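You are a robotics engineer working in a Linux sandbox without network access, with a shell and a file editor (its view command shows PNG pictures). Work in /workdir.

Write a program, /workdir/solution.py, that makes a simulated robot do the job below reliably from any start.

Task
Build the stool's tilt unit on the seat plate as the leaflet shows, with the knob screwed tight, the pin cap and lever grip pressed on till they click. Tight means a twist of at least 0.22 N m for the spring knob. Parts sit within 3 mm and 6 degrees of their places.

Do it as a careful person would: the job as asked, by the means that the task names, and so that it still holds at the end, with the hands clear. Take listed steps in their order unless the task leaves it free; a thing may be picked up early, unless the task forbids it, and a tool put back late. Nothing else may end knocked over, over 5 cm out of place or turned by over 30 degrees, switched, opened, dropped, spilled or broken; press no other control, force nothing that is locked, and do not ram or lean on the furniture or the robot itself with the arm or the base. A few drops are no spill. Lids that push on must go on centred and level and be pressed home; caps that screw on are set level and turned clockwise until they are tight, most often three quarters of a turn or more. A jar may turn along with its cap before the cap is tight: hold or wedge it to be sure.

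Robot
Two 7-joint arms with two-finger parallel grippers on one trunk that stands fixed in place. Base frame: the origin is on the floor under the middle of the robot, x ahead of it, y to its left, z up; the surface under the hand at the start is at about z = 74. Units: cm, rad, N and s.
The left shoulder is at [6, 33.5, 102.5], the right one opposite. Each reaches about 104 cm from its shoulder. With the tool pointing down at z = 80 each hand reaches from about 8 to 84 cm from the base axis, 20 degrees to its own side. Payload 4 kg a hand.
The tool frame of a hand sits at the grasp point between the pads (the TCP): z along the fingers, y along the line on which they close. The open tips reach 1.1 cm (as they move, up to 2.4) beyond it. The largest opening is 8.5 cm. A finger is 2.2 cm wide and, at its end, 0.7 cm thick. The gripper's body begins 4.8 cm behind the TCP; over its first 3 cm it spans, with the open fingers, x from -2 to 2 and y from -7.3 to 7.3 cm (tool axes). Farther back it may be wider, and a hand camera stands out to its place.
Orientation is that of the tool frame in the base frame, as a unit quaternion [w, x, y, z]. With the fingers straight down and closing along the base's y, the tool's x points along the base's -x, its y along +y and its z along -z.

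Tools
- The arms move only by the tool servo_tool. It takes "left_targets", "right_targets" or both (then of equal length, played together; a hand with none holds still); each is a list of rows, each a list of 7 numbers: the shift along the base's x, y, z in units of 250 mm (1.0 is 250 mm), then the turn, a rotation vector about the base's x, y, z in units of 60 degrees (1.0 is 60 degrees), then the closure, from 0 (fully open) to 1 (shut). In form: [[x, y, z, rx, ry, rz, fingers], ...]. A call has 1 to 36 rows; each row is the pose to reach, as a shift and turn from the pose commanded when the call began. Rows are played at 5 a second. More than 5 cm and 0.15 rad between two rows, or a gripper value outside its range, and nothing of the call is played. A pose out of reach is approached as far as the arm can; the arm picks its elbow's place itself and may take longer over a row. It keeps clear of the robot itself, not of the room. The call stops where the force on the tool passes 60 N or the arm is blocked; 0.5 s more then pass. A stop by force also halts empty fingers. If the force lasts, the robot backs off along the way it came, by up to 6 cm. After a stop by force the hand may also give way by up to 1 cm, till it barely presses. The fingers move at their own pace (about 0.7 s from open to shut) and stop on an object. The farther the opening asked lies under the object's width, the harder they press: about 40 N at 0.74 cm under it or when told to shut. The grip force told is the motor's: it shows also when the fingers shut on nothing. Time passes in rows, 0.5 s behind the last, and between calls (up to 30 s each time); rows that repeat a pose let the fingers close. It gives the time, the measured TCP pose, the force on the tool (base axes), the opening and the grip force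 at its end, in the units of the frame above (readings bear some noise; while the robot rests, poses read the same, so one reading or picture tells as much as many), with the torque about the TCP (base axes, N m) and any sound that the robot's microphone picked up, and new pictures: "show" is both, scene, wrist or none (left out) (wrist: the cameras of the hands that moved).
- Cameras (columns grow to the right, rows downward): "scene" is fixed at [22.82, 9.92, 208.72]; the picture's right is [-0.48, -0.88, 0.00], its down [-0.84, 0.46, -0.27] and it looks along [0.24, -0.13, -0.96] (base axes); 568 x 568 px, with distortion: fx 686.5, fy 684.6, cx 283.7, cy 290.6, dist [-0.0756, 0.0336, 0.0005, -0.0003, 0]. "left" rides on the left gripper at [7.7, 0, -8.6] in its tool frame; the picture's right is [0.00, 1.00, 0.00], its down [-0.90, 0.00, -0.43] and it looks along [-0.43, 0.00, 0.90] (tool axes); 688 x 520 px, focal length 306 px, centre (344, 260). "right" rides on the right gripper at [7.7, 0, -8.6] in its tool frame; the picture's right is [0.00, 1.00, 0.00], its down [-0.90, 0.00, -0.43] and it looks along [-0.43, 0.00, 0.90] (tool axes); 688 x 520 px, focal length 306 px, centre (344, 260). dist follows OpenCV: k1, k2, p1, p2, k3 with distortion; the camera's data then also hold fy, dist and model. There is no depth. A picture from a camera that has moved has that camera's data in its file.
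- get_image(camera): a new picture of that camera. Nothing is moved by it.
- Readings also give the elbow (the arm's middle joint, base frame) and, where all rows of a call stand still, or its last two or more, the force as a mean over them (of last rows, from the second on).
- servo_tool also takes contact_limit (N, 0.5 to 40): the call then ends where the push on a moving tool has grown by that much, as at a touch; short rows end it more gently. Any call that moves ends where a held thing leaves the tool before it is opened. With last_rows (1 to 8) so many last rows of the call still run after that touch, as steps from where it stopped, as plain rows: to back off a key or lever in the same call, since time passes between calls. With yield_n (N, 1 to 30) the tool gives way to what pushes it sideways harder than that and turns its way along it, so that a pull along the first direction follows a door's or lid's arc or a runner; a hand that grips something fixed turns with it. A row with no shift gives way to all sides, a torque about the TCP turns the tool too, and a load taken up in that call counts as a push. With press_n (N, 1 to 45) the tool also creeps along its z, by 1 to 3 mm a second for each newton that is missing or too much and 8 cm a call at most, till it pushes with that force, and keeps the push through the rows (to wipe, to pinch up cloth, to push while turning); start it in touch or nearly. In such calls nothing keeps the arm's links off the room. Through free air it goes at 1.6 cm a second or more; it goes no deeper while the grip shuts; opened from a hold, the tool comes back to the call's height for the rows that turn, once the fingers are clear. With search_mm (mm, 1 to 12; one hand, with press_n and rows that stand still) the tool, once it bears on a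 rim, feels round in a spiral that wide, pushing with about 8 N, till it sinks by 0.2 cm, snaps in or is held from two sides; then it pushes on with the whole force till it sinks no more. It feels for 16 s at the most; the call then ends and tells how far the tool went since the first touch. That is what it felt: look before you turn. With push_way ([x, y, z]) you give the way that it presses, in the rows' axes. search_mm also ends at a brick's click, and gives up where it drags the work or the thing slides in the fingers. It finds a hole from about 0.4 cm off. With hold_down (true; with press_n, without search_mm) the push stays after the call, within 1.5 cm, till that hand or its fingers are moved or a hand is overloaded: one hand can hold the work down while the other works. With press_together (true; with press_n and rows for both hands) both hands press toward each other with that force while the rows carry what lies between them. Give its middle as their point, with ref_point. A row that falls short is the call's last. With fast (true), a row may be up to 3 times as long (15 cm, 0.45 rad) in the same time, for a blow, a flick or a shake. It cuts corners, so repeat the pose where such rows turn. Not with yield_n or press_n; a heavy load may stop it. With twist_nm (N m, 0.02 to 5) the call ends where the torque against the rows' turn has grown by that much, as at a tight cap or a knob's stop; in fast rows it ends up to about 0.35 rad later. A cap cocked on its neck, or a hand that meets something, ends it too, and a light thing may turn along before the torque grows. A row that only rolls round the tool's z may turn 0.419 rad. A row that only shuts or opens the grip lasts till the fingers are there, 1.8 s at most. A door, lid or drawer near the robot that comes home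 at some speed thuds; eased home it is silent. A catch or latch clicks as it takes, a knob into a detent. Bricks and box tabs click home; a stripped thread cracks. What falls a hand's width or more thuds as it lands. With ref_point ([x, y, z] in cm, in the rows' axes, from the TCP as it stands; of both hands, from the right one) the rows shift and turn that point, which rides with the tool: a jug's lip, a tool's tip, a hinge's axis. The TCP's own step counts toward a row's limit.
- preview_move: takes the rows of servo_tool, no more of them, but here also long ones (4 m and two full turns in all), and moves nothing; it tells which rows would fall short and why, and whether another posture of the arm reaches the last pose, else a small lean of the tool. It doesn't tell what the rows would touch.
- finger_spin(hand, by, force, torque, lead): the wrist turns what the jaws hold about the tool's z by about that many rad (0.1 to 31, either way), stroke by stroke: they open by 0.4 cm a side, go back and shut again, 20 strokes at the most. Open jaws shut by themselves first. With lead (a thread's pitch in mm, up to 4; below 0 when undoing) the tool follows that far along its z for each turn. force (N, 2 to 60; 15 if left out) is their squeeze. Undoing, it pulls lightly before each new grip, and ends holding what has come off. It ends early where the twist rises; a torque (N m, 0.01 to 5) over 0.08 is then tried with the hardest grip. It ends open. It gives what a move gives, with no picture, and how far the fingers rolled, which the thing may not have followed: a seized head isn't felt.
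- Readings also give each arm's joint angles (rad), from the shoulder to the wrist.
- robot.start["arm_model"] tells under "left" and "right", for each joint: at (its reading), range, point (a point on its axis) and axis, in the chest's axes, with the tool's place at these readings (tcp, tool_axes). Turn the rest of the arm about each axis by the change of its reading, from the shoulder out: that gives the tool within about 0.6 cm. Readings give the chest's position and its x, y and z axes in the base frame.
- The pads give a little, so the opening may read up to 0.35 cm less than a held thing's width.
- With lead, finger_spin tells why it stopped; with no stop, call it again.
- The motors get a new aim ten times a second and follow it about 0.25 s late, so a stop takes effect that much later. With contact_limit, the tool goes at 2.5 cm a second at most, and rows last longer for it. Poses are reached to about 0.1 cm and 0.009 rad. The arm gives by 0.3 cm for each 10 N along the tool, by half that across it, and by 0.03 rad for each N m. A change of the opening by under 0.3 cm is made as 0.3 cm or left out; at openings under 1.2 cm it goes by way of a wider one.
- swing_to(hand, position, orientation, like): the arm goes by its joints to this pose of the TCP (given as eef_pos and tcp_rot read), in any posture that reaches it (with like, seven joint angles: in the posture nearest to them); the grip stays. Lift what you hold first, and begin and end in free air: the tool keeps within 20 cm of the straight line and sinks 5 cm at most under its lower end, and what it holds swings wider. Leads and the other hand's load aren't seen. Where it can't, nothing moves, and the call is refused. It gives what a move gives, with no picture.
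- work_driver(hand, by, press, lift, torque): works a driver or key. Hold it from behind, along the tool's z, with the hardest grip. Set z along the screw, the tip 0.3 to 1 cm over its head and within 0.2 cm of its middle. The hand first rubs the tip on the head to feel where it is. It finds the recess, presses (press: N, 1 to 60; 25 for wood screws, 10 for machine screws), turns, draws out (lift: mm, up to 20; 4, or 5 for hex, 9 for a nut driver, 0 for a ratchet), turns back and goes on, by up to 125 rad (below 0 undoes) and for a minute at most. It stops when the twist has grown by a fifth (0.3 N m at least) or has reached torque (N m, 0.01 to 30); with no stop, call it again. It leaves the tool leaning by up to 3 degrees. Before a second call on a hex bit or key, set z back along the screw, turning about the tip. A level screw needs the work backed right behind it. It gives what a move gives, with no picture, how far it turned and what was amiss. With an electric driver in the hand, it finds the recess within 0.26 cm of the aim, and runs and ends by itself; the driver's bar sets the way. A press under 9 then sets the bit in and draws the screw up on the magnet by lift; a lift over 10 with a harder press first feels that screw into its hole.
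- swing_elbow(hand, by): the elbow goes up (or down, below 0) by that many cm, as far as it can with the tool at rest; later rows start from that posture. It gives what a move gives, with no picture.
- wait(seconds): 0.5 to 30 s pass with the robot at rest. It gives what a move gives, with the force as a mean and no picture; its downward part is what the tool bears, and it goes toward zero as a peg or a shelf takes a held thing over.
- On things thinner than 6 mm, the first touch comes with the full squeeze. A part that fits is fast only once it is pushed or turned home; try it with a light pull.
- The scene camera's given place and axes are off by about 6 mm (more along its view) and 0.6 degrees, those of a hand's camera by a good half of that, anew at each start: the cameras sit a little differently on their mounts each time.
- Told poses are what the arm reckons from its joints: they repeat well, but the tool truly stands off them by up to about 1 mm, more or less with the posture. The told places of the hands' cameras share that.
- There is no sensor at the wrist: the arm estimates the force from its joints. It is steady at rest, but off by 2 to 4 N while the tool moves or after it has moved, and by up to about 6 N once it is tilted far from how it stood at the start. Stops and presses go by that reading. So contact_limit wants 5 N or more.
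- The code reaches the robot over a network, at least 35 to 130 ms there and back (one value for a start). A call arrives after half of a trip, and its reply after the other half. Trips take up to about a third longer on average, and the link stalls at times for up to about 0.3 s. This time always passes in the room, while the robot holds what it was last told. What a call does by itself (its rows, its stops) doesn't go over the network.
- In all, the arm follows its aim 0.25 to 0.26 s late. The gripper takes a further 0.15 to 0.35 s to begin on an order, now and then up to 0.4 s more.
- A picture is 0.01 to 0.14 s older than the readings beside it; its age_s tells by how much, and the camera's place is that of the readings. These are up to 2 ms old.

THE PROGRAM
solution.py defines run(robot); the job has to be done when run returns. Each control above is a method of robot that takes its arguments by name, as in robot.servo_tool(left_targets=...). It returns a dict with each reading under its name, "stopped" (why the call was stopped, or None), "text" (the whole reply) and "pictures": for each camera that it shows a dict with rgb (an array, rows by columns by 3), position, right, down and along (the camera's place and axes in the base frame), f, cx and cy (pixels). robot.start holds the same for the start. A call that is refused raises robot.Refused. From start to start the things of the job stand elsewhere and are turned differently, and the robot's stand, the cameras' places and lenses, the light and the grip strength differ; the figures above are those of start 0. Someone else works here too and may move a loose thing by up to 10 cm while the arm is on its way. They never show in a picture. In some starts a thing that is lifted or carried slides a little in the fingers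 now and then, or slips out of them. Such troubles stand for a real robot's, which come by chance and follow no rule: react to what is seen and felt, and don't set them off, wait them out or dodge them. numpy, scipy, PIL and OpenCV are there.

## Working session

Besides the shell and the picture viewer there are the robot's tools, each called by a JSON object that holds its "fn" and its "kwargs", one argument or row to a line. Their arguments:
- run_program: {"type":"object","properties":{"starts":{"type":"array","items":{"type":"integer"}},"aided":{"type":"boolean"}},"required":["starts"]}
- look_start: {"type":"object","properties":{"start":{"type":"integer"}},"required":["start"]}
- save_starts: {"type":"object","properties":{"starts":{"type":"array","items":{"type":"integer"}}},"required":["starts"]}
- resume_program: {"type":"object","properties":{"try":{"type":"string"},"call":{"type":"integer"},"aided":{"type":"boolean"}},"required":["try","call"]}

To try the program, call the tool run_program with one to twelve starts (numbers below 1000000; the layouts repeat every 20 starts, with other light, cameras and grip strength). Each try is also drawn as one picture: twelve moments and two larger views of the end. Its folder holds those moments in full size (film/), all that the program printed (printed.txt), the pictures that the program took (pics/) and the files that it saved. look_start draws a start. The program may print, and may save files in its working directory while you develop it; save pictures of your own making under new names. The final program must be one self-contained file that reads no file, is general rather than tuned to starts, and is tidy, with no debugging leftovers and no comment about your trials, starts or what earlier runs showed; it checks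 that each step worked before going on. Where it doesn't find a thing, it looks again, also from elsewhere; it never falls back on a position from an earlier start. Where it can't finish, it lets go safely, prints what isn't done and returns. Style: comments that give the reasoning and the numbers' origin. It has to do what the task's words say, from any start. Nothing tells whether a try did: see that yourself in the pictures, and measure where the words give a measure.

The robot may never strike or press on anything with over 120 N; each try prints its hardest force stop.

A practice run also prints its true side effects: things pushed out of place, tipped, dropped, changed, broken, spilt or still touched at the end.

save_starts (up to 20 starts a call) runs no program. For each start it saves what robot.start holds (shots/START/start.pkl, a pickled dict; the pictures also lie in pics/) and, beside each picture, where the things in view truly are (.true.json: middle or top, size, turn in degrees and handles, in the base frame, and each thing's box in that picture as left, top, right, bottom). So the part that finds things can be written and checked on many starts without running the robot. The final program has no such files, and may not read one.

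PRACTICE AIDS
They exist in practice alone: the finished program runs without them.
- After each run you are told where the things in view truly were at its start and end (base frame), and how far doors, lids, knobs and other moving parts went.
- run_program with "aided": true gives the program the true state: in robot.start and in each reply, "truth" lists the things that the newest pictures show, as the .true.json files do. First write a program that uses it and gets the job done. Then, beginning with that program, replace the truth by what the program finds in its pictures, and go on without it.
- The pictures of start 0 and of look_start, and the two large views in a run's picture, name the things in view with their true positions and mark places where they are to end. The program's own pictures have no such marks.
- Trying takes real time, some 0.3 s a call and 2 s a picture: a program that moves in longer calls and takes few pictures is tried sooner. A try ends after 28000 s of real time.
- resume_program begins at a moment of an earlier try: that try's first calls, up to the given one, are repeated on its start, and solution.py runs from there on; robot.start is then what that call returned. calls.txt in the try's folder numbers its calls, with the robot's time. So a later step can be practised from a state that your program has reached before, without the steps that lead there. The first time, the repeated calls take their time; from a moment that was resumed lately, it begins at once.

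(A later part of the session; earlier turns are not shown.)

```bash
cd /workdir && cat src/g_job.py | head -420
```

```text
# ---------------------------------------------------------------- looking and moving about

KIT = ("housing", "stop", "stop", "stop", "cap", "spring", "pin", "knob", "grip", "disc", "seat", "rod", "sleeve")
TABLE = 74.0  # the surface under the hands at the start, roughly; a touch on the plate gives the true height
FOUND = 0.35  # the least quality that is believed: grain and shadows alone match up to a third of an outline


def correction(kind, T, goal):
    """The move that brings a part from T to the goal; a round one isn't turned about its axis."""
    way = goal[:3, 2] * (np.sign(goal[:3, 2] @ T[:3, 2]) if kind in EITHER_WAY_UP else 1)
    R = goal[:3, :3] @ T[:3, :3].T if kind == "housing" else swing(T[:3, 2], way)
    return pose(goal[:3, 3] - R @ T[:3, 3], R)


def camera_at(eye, R):
    return pose(eye - R @ CAMERA[:3, 3], R)


class Scout:
    """The two arms, and what their cameras find on the table."""

    def __init__(self, robot):
        self.robot, self.arms = robot, {hand: Arm(robot, hand) for hand in HANDS}
        self.plate = Body(Shape(PLATE.solids[0]), pose((TABLE + BOARD_THICK) * UP), (1, 1, 0.3, 1e-4, 1e-4, 0.05))
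        self.bench = None

    def overhead(self, arm, T):
        """The pose raised so far that a swing, which may sink by 5 cm, stays above the 12 cm of the unit."""
        lowest = apply(T, Gripper.at(OPEN).corners)[:, 2].min()
        return within_reach(arm.hand, shifted(T, max(self.plate.T[2, 3] + 17 - lowest, 0) * UP), 69.5)

    def rise(self, arm):
        """Takes the hand off what it bears on, and up to where it may swing."""
        if arm.steadying is not None:
            arm.nudge(-1.5 * arm.steadying, 0.5)
            arm.steadying = None
        top = self.overhead(arm, arm.aim)
        if top[2, 3] > arm.aim[2, 3] + 0.1:
            arm.line(top, 4)

    def park(self, arm):
        """Takes the hand out to its side, clear of the board and of the other arm."""
        if not arm.parked:
            self.rise(arm)
            arm.swing_to(pose([40, 42 * SIDE[arm.hand], 102], aimed(30 * SIDE[arm.hand])))
            arm.parked = True

    def go(self, arm, T, opening):
        """Takes the empty hand to T, from above; the other makes room unless it is at work."""
        other = self.arms[OTHER[arm.hand]]
        if other.held is None and other.steadying is None:
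            self.park(other)
        self.rise(arm)
        arm.asked, arm.parked = min(opening, OPEN), False
        arm.swing_to(self.overhead(arm, T))
        if arm.line(T, 3, rest=2):
            raise Trouble("the hand met something on its way down")

    def picture(self, arm):
        reply = self.robot.get_image(camera=arm.hand)
        return View(reply["pictures"][arm.hand], arm.hand, arm.width, arm.mount)

    def look(self, arm, T):
        self.go(arm, T, OPEN)
        return self.picture(arm)

    def survey(self, arm):
        """Five pictures of this hand's half of the board. The camera turns a lot between them, so that
        they also tell how it sits on the hand."""
        s = SIDE[arm.hand]
        return [self.look(arm, camera_at(apply(self.plate.T, [x, y * s, z]), aimed(yaw * s, lean_x, lean_y * s)))
                for x, y, z, yaw, lean_x, lean_y in ((-20, 22, 32, 10, 0, 0), (-3, 22, 32, 10, 8, 0),
                                                     (-4, -10, 28, 110, 15, -12), (-2, 16, 27, 240, 15, -15),
                                                     (-10, 16, 30, 200, 0, 0))]

    def first_sight(self, arm):
        """A picture of the plate, and its rough pose from it."""
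        height = self.plate.T[2, 3]
        for x, y in ((46, 4), (50, -12), (50, 20), (58, 4)):
            view = self.look(arm, camera_at(np.array([x, y, height + 37]), aimed(10)))
            self.plate.T = find_plate([view], height + SHEET)
            adjust([view], [self.plate], (12, 8, 6, 4, 3, 2), cameras=MOUNT_SLACK)
            note("plate", self.plate.T[:3, 3], agreement([view], self.plate))
            if agreement([view], self.plate)[0] > 0.45:
                return view
        raise Trouble("the seat plate is nowhere to be seen")

    def touch_plate(self, arm):
        """The board's height, from a light touch on a bare corner of the plate."""
        above = lambda z: pose(apply(self.plate.T, [-5, 6, SHEET + fingertip(0) + z]), aimed(200))
        self.go(arm, above(2), 0)
        if not arm.line(above(-2), 0.15, contact_limit=6):
            raise Trouble("the fingers did not find the seat plate")
        return arm.T[2, 3] - fingertip(0) - SHEET

    def take_stock(self):
        """Finds the plate, the cameras' true seats and the parts."""
        plate, (left, right) = self.plate, self.arms.values()
        views = [self.first_sight(left), *self.survey(left)]
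        plate.T[2, 3], plate.slack[2] = self.touch_plate(left), 0.001
        views += self.survey(right)
        adjust(views, [plate], (20, 16, 12, 8, 6, 4, 3), cameras=ARM_SLACK, mounts=True)
        plate.shape = PLATE
        adjust(views, [plate], (4, 3, 2, 2, 1.5, 1.5), cameras=ARM_SLACK, mounts=True)
        note("calibrated", plate.T[:3, 3], agreement(views, plate), left.mount, right.mount, views=views)
        if agreement(views, plate)[0] < 0.5:
            raise Trouble("the pictures do not agree on the seat plate")
        plate.home, plate.slack = plate.T.copy(), np.array([0.3, 0.3, 1e-4, 1e-4, 1e-4, 0.03])
        self.bench = Bench(plate)
        for kind in KIT:
            part, score = find(views, plate, kind, self.bench.bodies())
            note("found", kind, part and apply(inv(plate.T), part.T[:3, 3]), part and part.T[:3, 2], score)
            if score > FOUND:
                part.doubtful = oddness(plate, kind, part.T) > 0  # a slanting one needs a closer look
                self.bench.loose.append(part)
                self.bench.add_rest(part)

    def close_ups(self, point, count=3, height=22, yaws=range(0, 360, 20)):
        """Pictures of a spot on the table from several sides, 24 degrees off the plumb line."""
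        X, poses, views = self.bench.points(), [], []
        for arm, yaw in itertools.product(self.arms.values(), yaws):
            R = aimed(yaw)
            T = camera_at(np.r_[point[:2], self.plate.T[2, 3] + height] + 0.45 * height * R[:, 0], R)
            for _ in range(6):
                T = within_reach(arm.hand, T, 69.5)
                if not Gripper.at(OPEN).touches(apply(inv(T), X), 2.5):
                    poses.append((posture(arm.hand, T)[1] + angle(T[:3, 2], -UP) / 20, arm, T))
                    break
                T = shifted(T, 2 * UP)
        for _ in range(count):
            alike = lambda T: sum(step(angle(T[:3, 0], view.tool[:3, 0]), 100, 0) for view in views)
            _, arm, T = min(poses, key=lambda p: p[0] + 5 * alike(p[2]) + 1.5 * p[1].parked)
            views.append(self.look(arm, T))
        return views

    def locate(self, view, held=(), anew=False):
        """Updates the pose of the unit, which stands loose on the board; tells whether the picture shows it.
        The search widens till most of its edges match; shadows and mirroring hide up to half of them."""
        others, before, fits = [*self.bench.bodies(), *held], self.plate.T.copy(), []
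        start = find_plate([view], before[2, 3] + SHEET) if anew else before
        for first in ((), (10, 8, 6, 4), (26, 20, 15, 11, 8, 6, 4)):
            self.plate.move_to(start)
            view.error[:] = 0
            view.place()
            adjust([view], [self.plate], (*first, 3, 2, 1.5, 1.5), others, cameras=ARM_SLACK)
            fits.append((agreement([view], self.plate, others)[0], self.plate.T, view.error.copy()))
            if fits[-1][0] > 0.62:
                break
        score, T, error = max(fits, key=lambda f: f[0])
        note("unit", score, len(fits), apply(inv(self.plate.home), T[:3, 3])[:2], np.degrees(rotvec(T[:3, :3] @ self.plate.home[:3, :3].T))[2])
        seen = score > 0.48
        self.plate.move_to(T if seen else before)
        view.error = error * seen
        view.place()
        return seen

    def find_unit(self):
        """A picture from above that shows where the unit stands now."""
        for height in (26, 32, 38):
            view, = self.close_ups(self.plate.T[:3, 3], 1, height)
            if self.locate(view) or self.locate(view, anew=True):
                return view
        raise Trouble("the unit is nowhere to be seen")

    def search(self, kind, place, part=None):
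        """Finds a part that isn't where it was: round that spot first, and then all over the board and
        beside it. It may also lie on the housing, or part of the way into its place. Returns it."""
        others, spot = self.bench.bodies(but=part), (part or place).T[:3, 3]
        floors = (0, DECK) if any(p.kind == "housing" for p in self.bench.built) else (0,)

        def best(views):
            found, score = max([find(views, self.plate, kind, others, floor) for floor in floors]
                               + [find_entered(views, self.plate, kind, place, others)], key=lambda f: f[1])
            note("search", kind, score, found and found.T[:3, 3] - spot, found and found.T[:3, 2], views=views, bodies=found and [found])
            return found, score

        for stage, pictures in enumerate([
                lambda: self.close_ups(spot), *[lambda arm=arm: self.survey(arm) for arm in self.arms.values()],
                *[lambda y=y: self.close_ups(apply(self.plate.home, [8, y, 0]), height=28) for y in (22, -22, -38)]]):
            found, score = best(pictures())
            if score > FOUND - 0.1 and (stage or norm((found.T[:3, 3] - spot)[:2]) > 7):  # seen only from afar
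                found, score = best(self.close_ups(found.T[:3, 3]))
            if score > FOUND + 0.05:
                self.bench.loose[:] = [p for p in self.bench.loose if p is not part] + [found]
                return found
        raise Trouble(f"the {kind} is nowhere to be seen")


# ---------------------------------------------------------------- the job

STEPS = ("stop on the stud", "right stop", "left stop", "housing", "pivot pin", "pin cap", "lift sleeve", "spring seat",
         "spring", "disc", "knob", "lever rod", "lever grip")
PRESSED = ("cap", "grip")
HOVER = 5.0  # how far short of a grasp the part is looked at once more
SQUEEZE = dict(stop=0.35)  # rubber would shut its own hole; other parts are gripped 1 cm under their width
SEATED = 0.45  # short of its place by less, a part is past every rim that could hold it up
# The least quality of a part in its place. A flat one that hangs cocked still matches some of its outline,
# so it needs more than FOUND; the rod mirrors the wood and shows only half of its edges, so it needs less.
SITS = dict(stop=0.45, seat=0.45, disc=0.45, rod=0.3)
# A blocked part is tried again to these sides: first where the one picture is least sure, along its sight.
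# The narrowest entry, the grip's, is 0.3 wide.
DODGES = [(0.2, 0), (-0.2, 0), (0, 0.2), (0, -0.2), (0.42, 0), (-0.42, 0)]


class Job(Scout):
    def pick(self, plan):
        """Grips a part and tells whether the fingers hold it; if it has been moved, they don't try."""
        part, arm, width = plan.part, self.arms[plan.hand], ZONES[plan.part.kind][2]
        self.bench.tried.append(plan.pick)
        self.go(arm, plan.pick @ pose(-HOVER * UP), plan.opening)
        view = self.picture(arm)
        seen, score = find_near(view, self.plate, part, self.bench.bodies(but=part))
        note("hover", part.kind, seen.T[:3, 3] - part.T[:3, 3], score, view=view, bodies=[seen])
        part.doubtful = score < FOUND - 0.15 * (part.kind == "knob")  # from straight above it shows only its lobes
        if part.doubtful:
            return False
        pick, moved = correction(part.kind, part.T, seen.T) @ plan.pick, norm(seen.T[:3, 3] - part.T[:3, 3])
        part.T = seen.T
        if moved > 0.4:  # the fingers' room was planned for the old spot
            self.bench.tried.pop()
            return False
        part.doubtful = True
        arm.line(pick @ pose(-2.5 * UP), 1.5)
        if arm.line(pick, 0.5, rest=1, contact_limit=10):
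            arm.line(arm.aim @ pose(-0.15 * UP))
        for _ in range(3 if norm(arm.T[:3, 3] - pick[:3, 3]) < 0.45 else 0):
            arm.grip(width - SQUEEZE.get(part.kind, 1.0))
            excess = arm.width - width
            note("grip", arm.width, width, arm.reply[arm.hand + "_grasp_force"], arm.force)
            if arm.gripping and -0.25 < excess < 0.15:  # pads and rubber give
                self.bench.loose.remove(part)
                arm.held, arm.in_hand, arm.taken_at = part, inv(arm.T) @ pick @ plan.in_hand, arm.aim
                arm.in_hand[1, 3] = 0
                return True
            arm.grip(plan.opening)
            if excess < 0.15 or part.kind not in CRADLES:
                break
            arm.nudge(0.1 * UP, rest=1)  # the tips have caught the cradle
        arm.line(arm.aim @ pose(-HOVER * UP), 1.5)
        return False

    def carry(self, arm, T):
        """Lifts the held part off its rest and takes it to the tool pose T."""
        arm.nudge(1.5 * UP, 0.7)
        path = self.bench.route(arm.hand, arm.aim, T, arm.width, apply(arm.in_hand, arm.held.shape.cloud))
        if arm.play([P for A, B in zip([arm.aim] + path, path) for P in between(A, B, 2)] + [T] * 2):
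            raise Trouble(f"the arm was stopped while it carried the {arm.held.kind}")
        note("carried", arm.T[:3, 3] - T[:3, 3], np.degrees(norm(rotvec(arm.T[:3, :3] @ T[:3, :3].T))), arm.q)

    def let_go(self, arm):
        """Opens the fingers just enough and draws them off the part."""
        part, arm.held = arm.held, None
        part.T, part.doubtful = arm.T @ arm.in_hand, True
        self.bench.loose.append(part)
        arm.grip(ZONES[part.kind][2] + NARROW)
        arm.line(arm.aim @ pose(-4 * UP), 1, rest=2)

    def put_down(self, arm, T):
        """Sets the held part down at the tool pose T, by touch."""
        self.carry(arm, shifted(T, 2 * UP))
        arm.nudge(-2.1 * UP, 0.3, contact_limit=6)
        note("put", arm.T[:3, 3] - T[:3, 3], arm.force)
        self.let_go(arm)

    def take(self, kind, place):
        """Gets a part into a hand in a grasp that suits its place, if need be by way of stopovers. Returns the
        plan, or None and the part if it has dropped into its place by itself."""
        for _ in range(10):
            parts = [p for p in self.bench.loose if p.kind == kind]
            for part in parts or [None]:
                if part is None or part.doubtful:
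                    part = self.search(kind, place, part)
                if place.entered(part.T) and place.short(part.T) < SEATED and kind != "knob":
                    return None, part
            plan = plan_fetch(self.bench, kind, place) or plan_room(self.bench, kind)
            if plan is None:
                part.doubtful = True
                raise Trouble(f"the fingers can't get at the {kind}")
            note("plan", plan.part.kind, plan.hand, plan.cost, plan.in_hand[:3, 3], plan.in_hand[:3, 2], plan.place is place or plan.place.local[:3, 3])
            if self.pick(plan):
                if plan.place is place:
                    return plan, plan.part
                self.put_down(self.arms[plan.hand], plan.drop)
        raise Trouble(f"the {kind} could not be gripped")

    def sight(self, arm, place, slide=-UP, guided=False):
        """The held part's pose, from one picture of both it and the unit, and the line of sight to it."""
        view, kind = self.picture(arm), arm.held.kind
        held = Part(kind, view.tool @ arm.in_hand)
        if not self.locate(view, [held]):
            note("lost", view=view, bodies=[held, self.plate, *self.bench.built])
            raise Trouble("the unit is not where it stood")
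        if place.base is not self.plate:
            adjust([view], [place.base], (4, 3, 2, 1.5), [held, *self.bench.bodies()])
        held.T = view.tool @ arm.in_hand  # the fit of the unit has corrected the hand's pose
        held, score = find_held(view, self.plate, held, self.bench.bodies(), slide, guided)
        G = inv(view.tool) @ held.T
        note("sight", kind, "in hand", G[:3, 3] - arm.in_hand[:3, 3], np.degrees(rotvec(G[:3, :3] @ arm.in_hand[:3, :3].T)),
             score, "short", place.short(held.T), view=view, bodies=[held, self.plate, *self.bench.built])
        if score < 0.3:
            raise Trouble(f"the {kind} can't be made out between the fingers")
        arm.in_hand = G
        return held.T, unit(held.T[:3, 3] - view.eye)

    def insert(self, arm, place):
        """Lines the held part up and pushes it home: first 1 cm in, then all the way. Since the unit and the
        part may both give way to a push, it is a picture that tells how far the part got."""
        kind, dodges, aside = arm.held.kind, iter(DODGES), np.zeros(3)
        T, ray = self.sight(arm, place, guided=place.guides(arm.T @ arm.in_hand))

        def lined_up():
            return correction(kind, T, shifted(place.T, aside - place.way * min(place.short(T), place.run))) @ arm.T

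        if not place.entered(T):
            arm.line(lined_up(), 0.7, rest=2, contact_limit=10)
            T, ray = self.sight(arm, place)
        first = unit(ray - place.way * (ray @ place.way))
        for _ in range(len(DODGES) + 4):
            if place.entered(T) and place.short(T) < SEATED:
                return
            short, guided = min(place.short(T), place.run), place.guides(T)
            goal = place.depth - 1 if place.depth > 2.5 and not guided else 0
            arm.line(lined_up(), 0.5, rest=1, contact_limit=15)
            # The push aims 0.25 too far, for the arm's give, and ends at 8 N, where the plate would slide.
            arm.nudge(place.way * (short - goal + 0.25), 0.35, rest=2, contact_limit=8)
            note("in", goal, arm.force, arm.reply["stopped"], arm.width, sounds(arm.reply))
            T, _ = self.sight(arm, place, -place.way, guided)
            if place.short(T) > goal + SEATED or not place.entered(T):
                dodge = next(dodges, None)
                if dodge is None:
                    break
                aside, guided = dodge[0] * first + dodge[1] * np.cross(place.way, first), place.guides(T)
                back = GAP if guided else max(GAP, place.run - place.short(T))
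                arm.line(shifted(arm.T, -back * place.way), 0.35, rest=2)
                T, _ = self.sight(arm, place, guided=guided)
        raise Trouble(f"the {kind} does not go in")

    def withdraw(self, arm, place):
        """Draws a part back that doesn't go home, and tells whether it is free. One that is over half way in
        stays where it is, since pulling on a jammed part would drag the unit along."""
        T = arm.T @ arm.in_hand
        if place.entered(T) and place.short(T) < min(place.depth / 2, 2):
            return False
        arm.nudge(-place.way * max(place.run + 1 - place.short(T), 0), 0.5, rest=2, contact_limit=15)
        T = arm.T @ arm.in_hand
        self.locate(self.picture(arm), [Part(arm.held.kind, T)])
        return not place.entered(T)

    def check(self, part, place, arm):
        """Makes sure that the part sits in its place: from where the hand stands, else from other sides."""
        others, T, part.doubtful = self.bench.bodies(but=part), place.T @ place.settle, True
        if part.kind == "rod":  # seen along its length, it would look the same above or below its hole
            looks = [lambda h=h: self.close_ups(T[:3, 3], 2, h, (-20, 0, 20, 160, 180, 200)) for h in (20, 26)]
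        else:
            looks = [lambda: [self.picture(arm) if arm else self.find_unit()],
                     lambda: self.close_ups(T[:3, 3], height=26)]
        for look in looks:
            views = look()
            self.locate(views[-1])
            adjust(views, [self.plate], (3, 2, 1.5), [part, *others], cameras=ARM_SLACK)
            T = place.T @ place.settle
            free = Part(part.kind, T, (0.15, 0.15, 0.15, 0.015, 0.015, 0.02))
            adjust(views, [free], (4, 3, 2, 1.5), others)
            score, off = quality(views, self.plate, free, others), free.T[:3, 3] - T[:3, 3]
            note("placed", part.kind, off, angle(free.T[:3, 2], T[:3, 2]), score, view=views[-1], views=views if len(views) > 1 else None, bodies=[free, self.plate, *self.bench.built])
            if score > SITS.get(part.kind, FOUND) and norm(off) < 0.4:
                # It rests on the parts below, which give its height and its slope better than a picture does.
                part.T, part.slack = T, np.array([0.05, 0.05, 0.002, 0.0005, 0.0005, 0.01])
                adjust(views, [part], (4, 3, 2, 1.5), others)
                return
        raise Trouble(f"the {part.kind} does not sit in its place")

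    def steady(self, arm):
        """Presses the plate onto the board, so that it can't turn along with the knob."""
        T = plan_touch(self.bench, arm.hand, apply(self.plate.T, [5, 6 * SIDE[arm.hand], SHEET]), -UP, 40)
        self.go(arm, shifted(T, 1.0 * UP), 0)
        arm.steadying = -UP
        arm.nudge(-1.5 * UP, 0.2, contact_limit=6)
        arm.play([arm.aim] * 8, press_n=10, push_way=[0, 0, -1], hold_down=True)
        note("steady", arm.T[:3, 3] - T[:3, 3], arm.force)

    def back(self, arm, body, point):
        """Sets the shut fingertips against a point that faces this hand's side."""
        way = -self.plate.T[:3, 1] * SIDE[arm.hand]
        T = plan_touch(self.bench, arm.hand, apply(body.T, point), way, 30)
        self.go(arm, shifted(T, 3 * UP - way), 0)
        arm.steadying = way
        if arm.line(shifted(T, -way), 1, contact_limit=10):
            raise Trouble("the fingers met something beside the unit")
        arm.line(shifted(T, -0.05 * way), 0.3, rest=1, contact_limit=8)
        note("back", arm.T[:3, 3] - T[:3, 3], arm.force)

    def squeeze(self, force):
        """Both hands press toward each other for 2 s. Returns how far apart they are then."""
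        left, right = self.arms.values()
        reply = self.robot.servo_tool(left_targets=left.rows([left.aim] * 10),
                                      right_targets=right.rows([right.aim] * 10), press_n=force,
                                      press_together=True, ref_point=((left.T - right.T)[:3, 3] / 2).tolist())
        for arm in left, right:
            arm.read(reply)
            arm.aim = arm.T
        note("squeeze", force, (left.T - right.T)[:3, 3], sounds(reply), reply["stopped"])
        return norm((left.T - right.T)[:3, 3])

    def click(self, part, place):
        """Presses a cap or grip home between the fingertips of both hands, harder and harder till it snaps.
        The pads alone would let it slide at 20 N, and the loose plate would at 8 N."""
        left, right = self.arms.values()
        if left.steadying is None:
            self.back(left, *place.backing)
        self.back(right, part, [0, 0, part.shape.cloud[:, 2].min()])
        span = norm((left.T - right.T)[:3, 3])
        for force in (10, 20, 25, 30, 35, 40, 45):  # push fits take up to 45 N
            slid_off = span - self.squeeze(force) > 1.2  # more than the part's way and the arms' give
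            if slid_off or right.snapped or right.reply["stopped"]:
                break
        self.squeeze(2)
        self.rise(right)
```

```bash
cd /workdir && sed -n 420,570p src/g_job.py
```

```text
        self.rise(right)
        self.rise(left)
        if not right.snapped:
            raise Trouble(f"the {part.kind} did not click")

    def screw(self, arm, place):
        """Turns the knob down its thread, of 1.25 mm pitch, to 0.4 N m: the 0.22 asked, with a margin for the
        wrist's estimate. The 0.7 cm of thread take about three calls."""
        knob, T = arm.held, arm.T @ arm.in_hand
        arm.held = None  # the fingers open between the strokes
        try:
            if norm(arm.in_hand[:2, 3]) > 0.15 or angle(arm.T[:3, 2], -UP) > 2:  # the wrist has to turn about the stud
                arm.grip(ZONES["knob"][2] + NARROW)
                arm.line(pose([*place.T[:2, 3], arm.T[2, 3]], swing(arm.T[:3, 2], -UP) @ arm.T[:3, :3]), 0.5, rest=1)
            for _ in range(6):
                arm.read(self.robot.finger_spin(hand=arm.hand, by=31, force=25, torque=0.4, lead=1.25))
                arm.aim, stopped = arm.T, arm.reply["stopped"]
                note("spin", (arm.T @ arm.in_hand)[2, 3] - (place.T @ place.settle)[2, 3], arm.force, arm.width, sounds(arm.reply))
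                if stopped:
                    break
        finally:
            arm.held, arm.in_hand = knob, inv(arm.T) @ T
            self.let_go(arm)
        if "twist" not in (stopped or ""):
            raise Trouble("the knob did not come tight")

    def bring(self, plan):
        """Takes the held part into its place, with the other hand's help where it is needed, and lets go."""
        arm, part, place = self.arms[plan.hand], plan.part, plan.place
        if not place.entered(part.T):
            self.carry(arm, shifted(plan.drop, -place.way * (place.run + 2) + (1 + place.way[2]) * UP))
        self.bench.tried.append(plan.drop)
        if place.backing:
            self.back(self.arms["left"], *place.backing)
        if part.kind == "knob":
            self.steady(self.arms[OTHER[arm.hand]])
        try:
            self.insert(arm, place)
        except Trouble:
            if not arm.gripping or self.withdraw(arm, place):
                raise
        if part.kind == "knob":
            self.screw(arm, place)
        else:
            self.let_go(arm)

    def fit(self, kind, place):
        """One step of the leaflet, from fetching the part to the look at it in its place."""
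        plan, part = self.take(kind, place)
        if plan:
            self.bring(plan)
        self.check(part, place, plan and self.arms[plan.hand])
        to_press = kind in PRESSED and not self.arms["right"].snapped
        if to_press:
            self.click(part, place)
        self.bench.loose.remove(part)
        self.bench.built.append(part)
        for arm in self.arms.values():
            if arm.steadying is not None:
                self.rise(arm)
        if to_press:
            self.find_unit()  # the squeeze shifts it

    def free_hands(self):
        """Takes the hands off the unit, and puts a part that is still held back where it came from."""
        for arm in self.arms.values():
            if arm.steadying is not None:
                self.park(arm)
        for arm in self.arms.values():
            if arm.held and arm.gripping:
                try:
                    self.put_down(arm, arm.taken_at)
                except Trouble:
                    pass  # it slipped out on the way, and will be looked for
            if arm.held:
                self.let_go(arm)

    def build(self):
        """Works through the leaflet. After a trouble the hands are freed and the step is tried anew."""
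        built, troubles, tried, upset = self.bench.built, [0] * len(STEPS), [[] for _ in STEPS], False
        while len(built) < len(STEPS):
            k = len(built)
            note("== STEP", k, STEPS[k], job=not upset and self)
            kind, place = self.place(k)
            self.bench.tried = tried[k]
            if kind in PRESSED and not troubles[k]:
                self.arms["right"].snapped = False
            try:
                if upset:
                    self.free_hands()
                    self.find_unit()
                if upset and kind in PRESSED:  # the pin or rod may have been pulled along: look at it first
                    built[-1].doubtful = False
                    self.bench.loose.append(built.pop())
                else:
                    self.fit(kind, place)
                upset = False
            except (Trouble, self.robot.Refused) as trouble:
                note("TROUBLE", trouble, [sounds(a.reply) for a in self.arms.values()])
                troubles[k], upset = troubles[k] + 1, True
                if troubles[k] > 5:
                    raise
                print(f"Trying the {STEPS[k]} again, because {trouble}.")

    def place(self, k):
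        """The leaflet's steps. The heights follow from stacking the parts on the sheet; the depths
        reach from where a part first meets the stud, a peg or a hole to its place."""
        plate, built = self.plate, {part.kind: part for part in self.bench.built}
        pin, housing, rod = (built.get(kind) for kind in ("pin", "housing", "rod"))
        on_stud = lambda z, depth, tilt=20, **more: Place(plate, pose([STUD_X, 0, z]), depth, tilt=tilt, **more)
        on_peg = lambda y: Place(plate, pose([PEG_X, y, SHEET + 0.5]), tilt=20)
        behind_rod = housing, [LEVER_X, 2.6, 0]
        return [("stop", on_stud(SHEET + 0.5, 10.5, 35)), ("stop", on_peg(-PEG_Y)), ("stop", on_peg(PEG_Y)),
                ("housing", Place(plate, pose([-0.5, 0, PIVOT_Z]), 9.5, tilt=10)),
                ("pin", Place(plate, pose([0, -0.06, PIVOT_Z], ALONG_Y), 7.4, -EY, 70, ["left"], aside=True)),
                ("cap", Place(pin, pose([0, 0, -3.9]), 1.2, UP, -110, ["right"], aside=True,
                              backing=(pin, [0, 0, 4.3]))),
                ("sleeve", Place(housing, pose([POCKET_X, 0, 1.1]), 2.4, tilt=20)),
                ("seat", on_stud(DECK + 0.7, 6.5)), ("spring", on_stud(DECK + 2.8, 5.7)),
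                ("disc", on_stud(DECK + 4.95, 1.7)),
                # The knob rests on the thread's start, 0.7 above the disc.
                ("knob", on_stud(DECK + 7.1, 0.7, 0, strict=True, settle=pose(-0.7 * UP))),
                # The rod droops by the play in its hole: one degree.
                ("rod", Place(housing, pose([LEVER_X, -5.4, 0], ALONG_Y), 4.2, EY, -100, ["right"], aside=True,
                              backing=behind_rod, settle=pose(0.09 * EY, turn(rad(1) * EX)))),
                ("grip", Place(rod, pose([0, 0, -7.1]), 2.1, UP, -100, ["right"], backing=behind_rod))][k]


def run(robot):
    job = Job(robot)
    try:
        job.take_stock()
        job.build()
    except (Trouble, robot.Refused) as trouble:
        print(f"Stopped, because {trouble}. Not done: {', '.join(STEPS[len(job.plate.riders):])}.")
    try:
        job.free_hands()
        for arm in job.arms.values():
            job.park(arm)
    except (Trouble, robot.Refused) as trouble:
        print(f"The hands could not be parked, because {trouble}.")


def sounds(reply):
    return [line for line in reply["text"].splitlines() if not line.startswith(("left_", "right_", "chest", "t:", "stops so", "left joints", "right joints"))]


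def note(*a, **k):
    pass
```

```bash
cd /workdir && cat src/e_plan.py
```

```text
# ---------------------------------------------------------------- choosing grasps and paths

# Where along its own z a part is gripped, and how wide it is there.
ZONES = dict(stop=(-0.42, 0.42, 1.98), housing=(-1.5, 1.5, 5.2), pin=(3.15, 4.25, 1.78), cap=(-0.5, 0.8, 1.78),
             sleeve=(-1.85, 1.85, 3.4), seat=(-0.65, 0.05, 3.78), spring=(-1.8, 1.8, 3.07), disc=(-0.15, 0.15, 3.58),
             knob=(-1.25, 0.55, 4.55), rod=(-6.5, 1.5, 0.78), grip=(-1.8, 2.05, 1.76))
# The cradles under the parts that are supplied lying: from and to along the part. They are 2.4 wide and
# end 0.2 to 0.3 under its axis, so the fingertips only just clear them. The disc lies on a thin post.
CRADLES = dict(pin=[(2.3, 2.7), (-2.5, -2.1)], rod=[(4.5, 4.9), (-4.5, -4.1)], cap=[(-0.35, 0.35)],
               grip=[(1.05, 1.45), (-1.45, -1.05)])
NARROW, WIDE = 0.8, 2.2  # how much wider than a part the fingers open, in a tight spot and in the open
GAP = 0.6  # between a part and what it is to go onto, when it is lined up
# A move's cost adds up a scant grip, a leaning hand and strained joints at both ends. An ideal one costs
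# about 1, and a stopover 1.5 more.
FAIR, HOPELESS = 4.5, 7.0


class Bench:
    """What stands on the table."""

    def __init__(self, plate):
        self.plate, self.leaflet = plate, Body(LEAFLET, plate.home)
        (x0, y0), (x1, y1) = BOARD
        rim = np.vstack([lattice(np.arange(x0, x1, 0.3), [y0, y1], [0]), lattice([x0], np.arange(y0, y1, 0.3), [0])])
        self.fixed = [apply(plate.home, rim)]
        self.loose, self.built = [], plate.riders
        self.tried = []  # the tool poses that the present step has used already

    def bodies(self, but=None):
        return [b for b in [self.plate, self.leaflet, *self.built, *self.loose] if b is not but]

    def points(self, but=None):
        """Points on all that stands out from the ground, and on the board's rim."""
        X = np.vstack([b.cloud() for b in self.bodies(but)])
        return np.vstack(self.fixed + [X[X[:, 2] > ground(self.plate, X) + 0.05]])

    def add_rest(self, part):
        """Notes the cradles or the post under a part that lies clear of the ground."""
        floor, axis = ground(self.plate, part.T[:3, 3]), part.T[:3, 2]
        if part.cloud()[:, 2].min() > floor + 0.65:
            frame = pose(part.T[:3, 3], np.c_[unit(np.cross(axis, UP)), axis, UP])
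            heights = np.linspace(floor - part.T[2, 3], -0.3, 5)
            for a, b in CRADLES.get(part.kind, ()):
                self.fixed.append(apply(frame, lattice(np.linspace(-1.2, 1.2, 9), np.linspace(a, b, 4), heights)))
            if part.kind == "disc":
                self.fixed.append(part.T[:3, 3] + lattice([-0.5, 0.5], [-0.5, 0.5], heights))

    def headroom(self, T, width):
        """How far a hand at T can go on along its z till it is about to touch the ground."""
        hand = Gripper.at(width)
        corners = apply(T, hand.corners)
        return (corners[:, 2] - ground(self.plate, corners) - hand.lift).min() / max(-T[2, 2], 0.1)

    def handicap(self, tool):
        """A cost for poses like those tried before, so that a second attempt differs from the first."""
        return sum(0.8 for T in self.tried
                   if norm((T - tool)[:3, 3]) < 3 and norm(rotvec(T[:3, :3] @ tool[:3, :3].T)) < rad(20))

    def free_spots(self, part):
        """Spots on the board, well apart, where a part can be put down with room for the hand."""
        X = self.points(but=part)
        grid = apply(self.plate.home, lattice(np.arange(-16, 10), np.arange(-27, 28), [0]))
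        ring = (part.shape.radius + 0.7) * unit(lattice([-1, 0, 1], [-1, 0, 1], [0]))
        level = (abs(ground(self.plate, grid[:, None] + ring) - grid[:, None, 2]) < 0.1).all(1)
        clear = cKDTree(X[X[:, 2] > grid[0, 2] + 0.4, :2]).query(grid[:, :2])[0] - part.shape.radius
        far = 0.05 * grid[:, 0] + 0.04 * abs(grid[:, 1])  # both arms reach the near middle best
        merit = np.where(level & (clear > 1), np.minimum(clear, 5) - far, -np.inf)
        spots = []
        while len(spots) < 5 and merit.max() > -np.inf:
            spots.append(grid[merit.argmax()])
            merit[norm(grid - spots[-1], axis=1) < 9] = -np.inf
        return spots

    def route(self, hand, A, B, width, load=np.zeros((0, 3))):
        """A path from A to B that keeps hand and load (points in the tool frame) 1.2 cm off everything, and
        no higher, so that a part that slips out doesn't fall far. The tool turns as it would if the joints
        went straight to their goal, which keeps them within their ranges."""
        X, gripper = self.points(), Gripper.at(width)
        tree = cKDTree(X)
        qa, qb = (posture(hand, within_reach(hand, T, 73))[0] for T in (A, B))
        reach = max(70.5, *(norm(T[:3, 3] - WRIST * T[:3, 2] - SHOULDER * [1, SIDE[hand], 1]) + 0.1 for T in (A, B)))
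        shares = np.linspace(0, 1, int(max(norm(B[:3, 3] - A[:3, 3]) / 1.2, abs(qb - qa).max() / 0.08)) + 2)
        path = [A] + [pose((1 - s) * A[:3, 3] + s * B[:3, 3], tool_at(hand, qa + s * (qb - qa))[:3, :3])
                      for s in shares[1:-1]] + [B]
        raised = lambda T, z: within_reach(hand, pose([*T[:2, 3], z], T[:3, :3]), reach)

        def blocked(T):
            low = apply(T, np.vstack([gripper.corners, load]))
            return ((low[:, 2] < ground(self.plate, low) + 1.2).any() or gripper.touches(apply(inv(T), X), 1.2)
                    or (tree.query(apply(T, load), distance_upper_bound=1.2)[0] < 2).any())

        heights = []
        for T in path:
            heights.append(T[2, 3])
            while blocked(raised(T, heights[-1])) and heights[-1] < self.plate.T[2, 3] + 25:
                heights[-1] += 0.7
        heights = np.max([np.r_[heights[1:], 0], heights, np.r_[0, heights[:-1]]], axis=0)
        heights = np.minimum(np.maximum.accumulate(heights), np.maximum.accumulate(heights[::-1])[::-1])
        return [raised(T, z) for T, z in zip(path, heights)] + [B]


class Place:
    """Where a part is to go on a base, and how. A grasp's tilt is the angle from the wrist's direction to the
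    part's z, counted toward the camera."""

    def __init__(self, base, local, depth=0.9, way=-UP, tilt=None, hands=HANDS, strict=False, aside=False,
                 fall=0, settle=np.eye(4), backing=None):
        self.base, self.local, self.hands = base, local, hands  # `local` is the part's pose on the base
        self.depth, self.local_way = depth, way  # how far it goes in, and which way in the base's axes
        self.run = depth + GAP
        self.tilt, self.strict = tilt, strict  # the tilt that the camera likes; strict: no other will do
        self.aside = aside  # the hand keeps to its own side, since the other works opposite
        self.fall = fall  # how high above its place the part is let go
        self.settle = settle  # how it moves on from where it is put
        self.backing = backing  # a body and a point on it, where the left hand takes the push

    @property
    def T(self):
        return self.base.T @ self.local

    @property
    def way(self):
        return self.base.T[:3, :3] @ self.local_way

    def short(self, T):
        """How far a part at T has still to go."""
        return (self.T[:3, 3] - T[:3, 3]) @ self.way

    def entered(self, T):
        """Whether a part at T is past the mouth: less than a stud's radius aside and 16 degrees askew."""
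        aside = norm(np.cross(self.T[:3, 3] - T[:3, 3], self.way))
        return aside < 0.4 and -1.2 < self.short(T) < self.depth and abs(T[:3, 2] @ self.T[:3, 2]) > 0.96

    def guides(self, T):
        """Whether a part at T is so far in that the stud or the hole leads it."""
        return self.entered(T) and self.short(T) < self.depth - 0.5


class Plan:
    """A way to move a part to a place: the hand, the part's pose in it, the tool's poses at both ends, and
    the opening to come with."""

    def __init__(self, cost, part, place, hand, in_hand, pick, drop, opening):
        self.cost, self.part, self.place, self.hand = cost, part, place, hand
        self.in_hand, self.pick, self.drop, self.opening = in_hand, pick, drop, opening


def holds(kind, tilt):
    """Grasps at one tilt. For each, the part's pose in the tool frame as the tips just come level with
    it, and the cost of the grip at depths of 0, 0.05, 0.1 ... from there."""
    z0, z1, width = ZONES[kind]
    tip, depths = fingertip(width), np.arange(0, 3.5, 0.05)
    faces = lattice(np.arange(-8, 8.1, 0.25) if kind == "housing" else [0], [0], np.linspace(z0, z1, 41))
    for spin in (0, np.pi) if kind == "housing" else (0,):
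        R = turn((np.pi - tilt) * EY) @ turn(spin * UP)
        x, _, z = (faces @ R.T).T
        middle, half = (x.max() + x.min()) / 2, (x.max() - x.min()) / 2
        for side in middle + np.linspace(-1, 1, 5 + 2 * int(half * 1.5)) * (half + 0.7 - 0.6 * min(half / 2, 1)):
            under = abs(x - side) < 1.05
            first = z[under].min(initial=np.inf)
            inside = np.minimum(1.1 - abs(x[under] - side), depths[:, None] - (z[under] - first))
            if under.any() and (kind != "housing" or abs(side) < 5):  # held farther out, the housing droops
                best, length = inside.max(1), (inside > 0.05).sum(1) * (z1 - z0) / 41 / (8 if kind == "housing" else 1)
                cost = 0.3 / np.maximum(best, 0.01) + 2 * step(length / min(z1 - z0, 1.8), 1, 0) ** 2 + 0.1 * abs(side)
                yield pose([-side, 0, tip - first], R), np.where(best > 0.17, cost + 0.15 * depths, np.inf)


def stances(hand, kind, T, G, path):
    """The tool's poses that hold a part at T by G, turned about the part's axis, with their costs; the
    hand has to reach each of the shifts in `path` too."""
    found = []
    for spin in [0] if kind == "housing" else rad(np.arange(0, 360, 15 if abs(T[2, 2]) > 0.8 else 7.5)):
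        S = T @ pose(R=turn(spin * UP))
        tool = S @ inv(G)
        lean = angle(tool[:3, 2], -UP)
        if lean < 63 and abs(tool[2, 1]) < 0.72:
            strain = max(posture(hand, shifted(tool, shift))[1] for shift in path)
            if strain < 6:
                found.append((0.5 * strain + (lean / 50) ** 2 + 3 * tool[2, 1] ** 2, S))
    return sorted(found, key=lambda f: f[0])


def plan_move(bench, part, start, place, limit):
    """The cheapest grasp under the limit that suits the part both at `start` and at its place, or None."""
    kind, width, goal, best = part.kind, ZONES[part.kind][2], shifted(place.T, place.fall * UP), None
    points = bench.points(but=part)
    proud = part.shape.cloud[(norm(part.shape.cloud[:, :2], axis=1) > width / 2 + 0.1) & (kind != "housing")]
    around = lambda T: np.vstack([points[norm(points - T[:3, 3], axis=1) < 24], apply(T, proud)])
    here, there, corners = around(start), around(goal), Gripper.at(width).corners
    run = [-place.way * s for s in (0, place.run, place.run / 2)]
    room = lambda X, tool, w: Gripper.at(w).room(apply(inv(tool), X))
    lying = [start] + [start @ pose(R=turn(np.pi * EX))] * (kind in EITHER_WAY_UP)
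    options, known = [], {}
    for tilt in [place.tilt] if place.strict else range(-180, 180, 10):
        off = 0 if place.tilt is None else min(abs((tilt - place.tilt + 180) % 360 - 180) / 35, 1.5)
        for hand, T, (G, costs) in itertools.product(place.hands, lying, holds(kind, rad(tilt))):
            options.append((off + costs.min(), hand, T, G, off + costs))
    for bound, hand, T, G, costs in sorted(options, key=lambda o: o[0]):
        grip_cost = lambda depth: costs[:max(int(depth / 0.05) + 1, 1)].min()
        ends = []
        for end, at, path in (("drop", goal, run[:2]), (id(T), T, [0, 3 * UP])):
            key = hand, end, tuple(G[:3, :3].round(3).flat), round(G[0, 3] / 2)
            if key not in known:
                known[key] = stances(hand, kind, at, G, path) if bound < limit and all(ends) else []
            ends.append(known[key])
        if not all(ends):
            continue
        drops, picks = [], []
        for found, stands, least in ((drops, ends[0], ends[1][0][0]), (picks, ends[1], ends[0][0][0])):
            for cost, S in stands:
                if bound + cost + least > limit:
                    break
                tool = S @ inv(G)
                cost, depth = cost + bench.handicap(tool), bench.headroom(tool, width)
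                if cost + least + grip_cost(depth) > limit or any(
                        c + grip_cost(d) < cost + grip_cost(depth) + 0.1 for c, d, *_ in found):
                    continue
                if found is picks:
                    depth = min(depth, *(room(here, tool, width + w) for w in (0, NARROW)))
                    found.append((cost + 0.7, depth, tool, width + NARROW))
                    found.append((cost, min(depth, room(here, tool, width + WIDE)), tool, width + WIDE))
                    continue
                over = 1.5 - 0.2 * corners[:, 2] - SIDE[hand] * apply(inv(bench.plate.T) @ tool, corners)[:, 1]
                over = max(over.max(), 0) * place.aside  # how far it reaches into the other hand's side
                if over < 1:
                    depth = min(depth, room(there, tool, width + NARROW),
                                *(room(there, shifted(tool, s), width) for s in run))
                    found.append((cost + 3 * over, depth, tool))
            if not any(grip_cost(f[1]) < limit for f in found):
                break
        for (a, room_a, drop), (b, room_b, pick, opening) in itertools.product(drops, picks):
            cost = grip_cost(min(room_a, room_b))
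            if a + b + cost < limit:
                limit, deeper = a + b + cost, pose(0.05 * np.argmax(costs == cost) * UP)
                best = Plan(limit, part, place, hand, inv(deeper) @ G, pick @ deeper, drop @ deeper, opening)
    return best


def stopovers(bench, part, place):
    """Places on the board from which a part may be gripped anew: set as in the unit, or on its side."""
    goal = place.T[:3, :3]
    if part.kind == "housing" or goal[2, 2] > 0.9:
        turns = [goal]
        if part.T[2, 2] < 0.7 and part.kind not in ("disc", "seat"):  # those two can't stand on their rims
            axes = (EX, -EX) if part.kind == "housing" else (EX, -EX, EY, -EY)
            turns += [goal @ turn(np.pi / 2 * axis) for axis in axes]
    else:
        turns = [goal, turn(np.pi / 2 * UP) @ goal]
    for fall, R, spot in itertools.product((0, 0.7), turns, bench.free_spots(part)):
        T = pose(spot - (part.shape.cloud @ R.T)[:, 2].min() * UP, R)
        yield Place(bench.leaflet, inv(bench.leaflet.T) @ T, fall=fall)


def plan_fetch(bench, kind, place):
    """The next move that brings a part of this kind to its place: straight there, or else to a stopover."""
    parts, best, limit = [part for part in bench.loose if part.kind == kind], None, HOPELESS
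    for part in parts:
        best = plan_move(bench, part, part.T, place, limit) or best
        limit = best.cost if best else limit
    for part in parts:
        for stopover in stopovers(bench, part, place):
            if limit < FAIR:
                return best
            second = plan_move(bench, part, stopover.T, place, limit - 1.5)
            first = second and plan_move(bench, part, part.T, stopover, limit - 1.5)
            if first:
                best, limit = first, max(first.cost, second.cost) + 1.5
    # A part that lies upside down takes two stopovers, the first on its side.
    turns = (plan_move(bench, part, part.T, stopover, limit) for part in parts
             for stopover in stopovers(bench, part, place) if stopover.T[2, 2] > part.T[2, 2] + 0.5)
    return best or next(filter(None, turns), None)


def plan_room(bench, kind):
    """A move that takes the nearest neighbour away from a part that the fingers can't get at."""
    pairs = [(cKDTree(part.cloud()).query(other.cloud())[0].min(), other) for part in bench.loose if part.kind == kind
             for other in bench.loose if other is not part]
    for distance, other in sorted(pairs, key=lambda p: p[0]):
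        for spot in bench.free_spots(other) if distance < 5 and not oddness(bench.plate, other.kind, other.T) else ():
            T = pose(spot + (other.T[2, 3] - other.cloud()[:, 2].min()) * UP, other.T[:3, :3])
            plan = plan_move(bench, other, other.T, Place(bench.leaflet, inv(bench.leaflet.T) @ T), HOPELESS)
            if plan and norm(spot - other.T[:3, 3]) > 6:
                return plan


def plan_touch(bench, hand, point, way, lean):
    """A pose in which an edge of the shut fingertips bears on `point` along `way`, with the wrist leaning
    out to the hand's own side by `lean` degrees or more."""
    gripper, X, options = Gripper.at(0), bench.points(), []
    X = X[((X - point) @ way < -0.25) | (norm(X - point, axis=1) > 3)]  # all but the face to be touched
    X = X[X[:, 2] > bench.plate.T[2, 3] + SHEET + 0.1]
    for yaw, ahead, out in itertools.product((90, 270), range(0, 41, 10), range(lean, lean + 31, 10)):
        R = bench.plate.T[:3, :3] @ turn(-rad(ahead) * EY) @ aimed(yaw, 0, -out * SIDE[hand])
        corners = gripper.corners @ R.T
        T = pose(point - corners[corners @ way > (corners @ way).max() - 0.02].mean(0), R)
        inward = -(SIDE[hand] * corners @ bench.plate.T[:3, 1]).min()
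        options.append((posture(hand, T)[1] + (ahead / 30) ** 2 + (out - lean) / 20 + inward / 2, T))
    for cost, T in sorted(options, key=lambda o: o[0]):
        descent = (shifted(T, z * UP - 0.5 * way) for z in (0, 2, 4, 7))
        if cost < 12 and not any(gripper.touches(apply(inv(P), X), 0.3) for P in descent):
            return T
    raise Trouble("there is no room to steady the unit")
```

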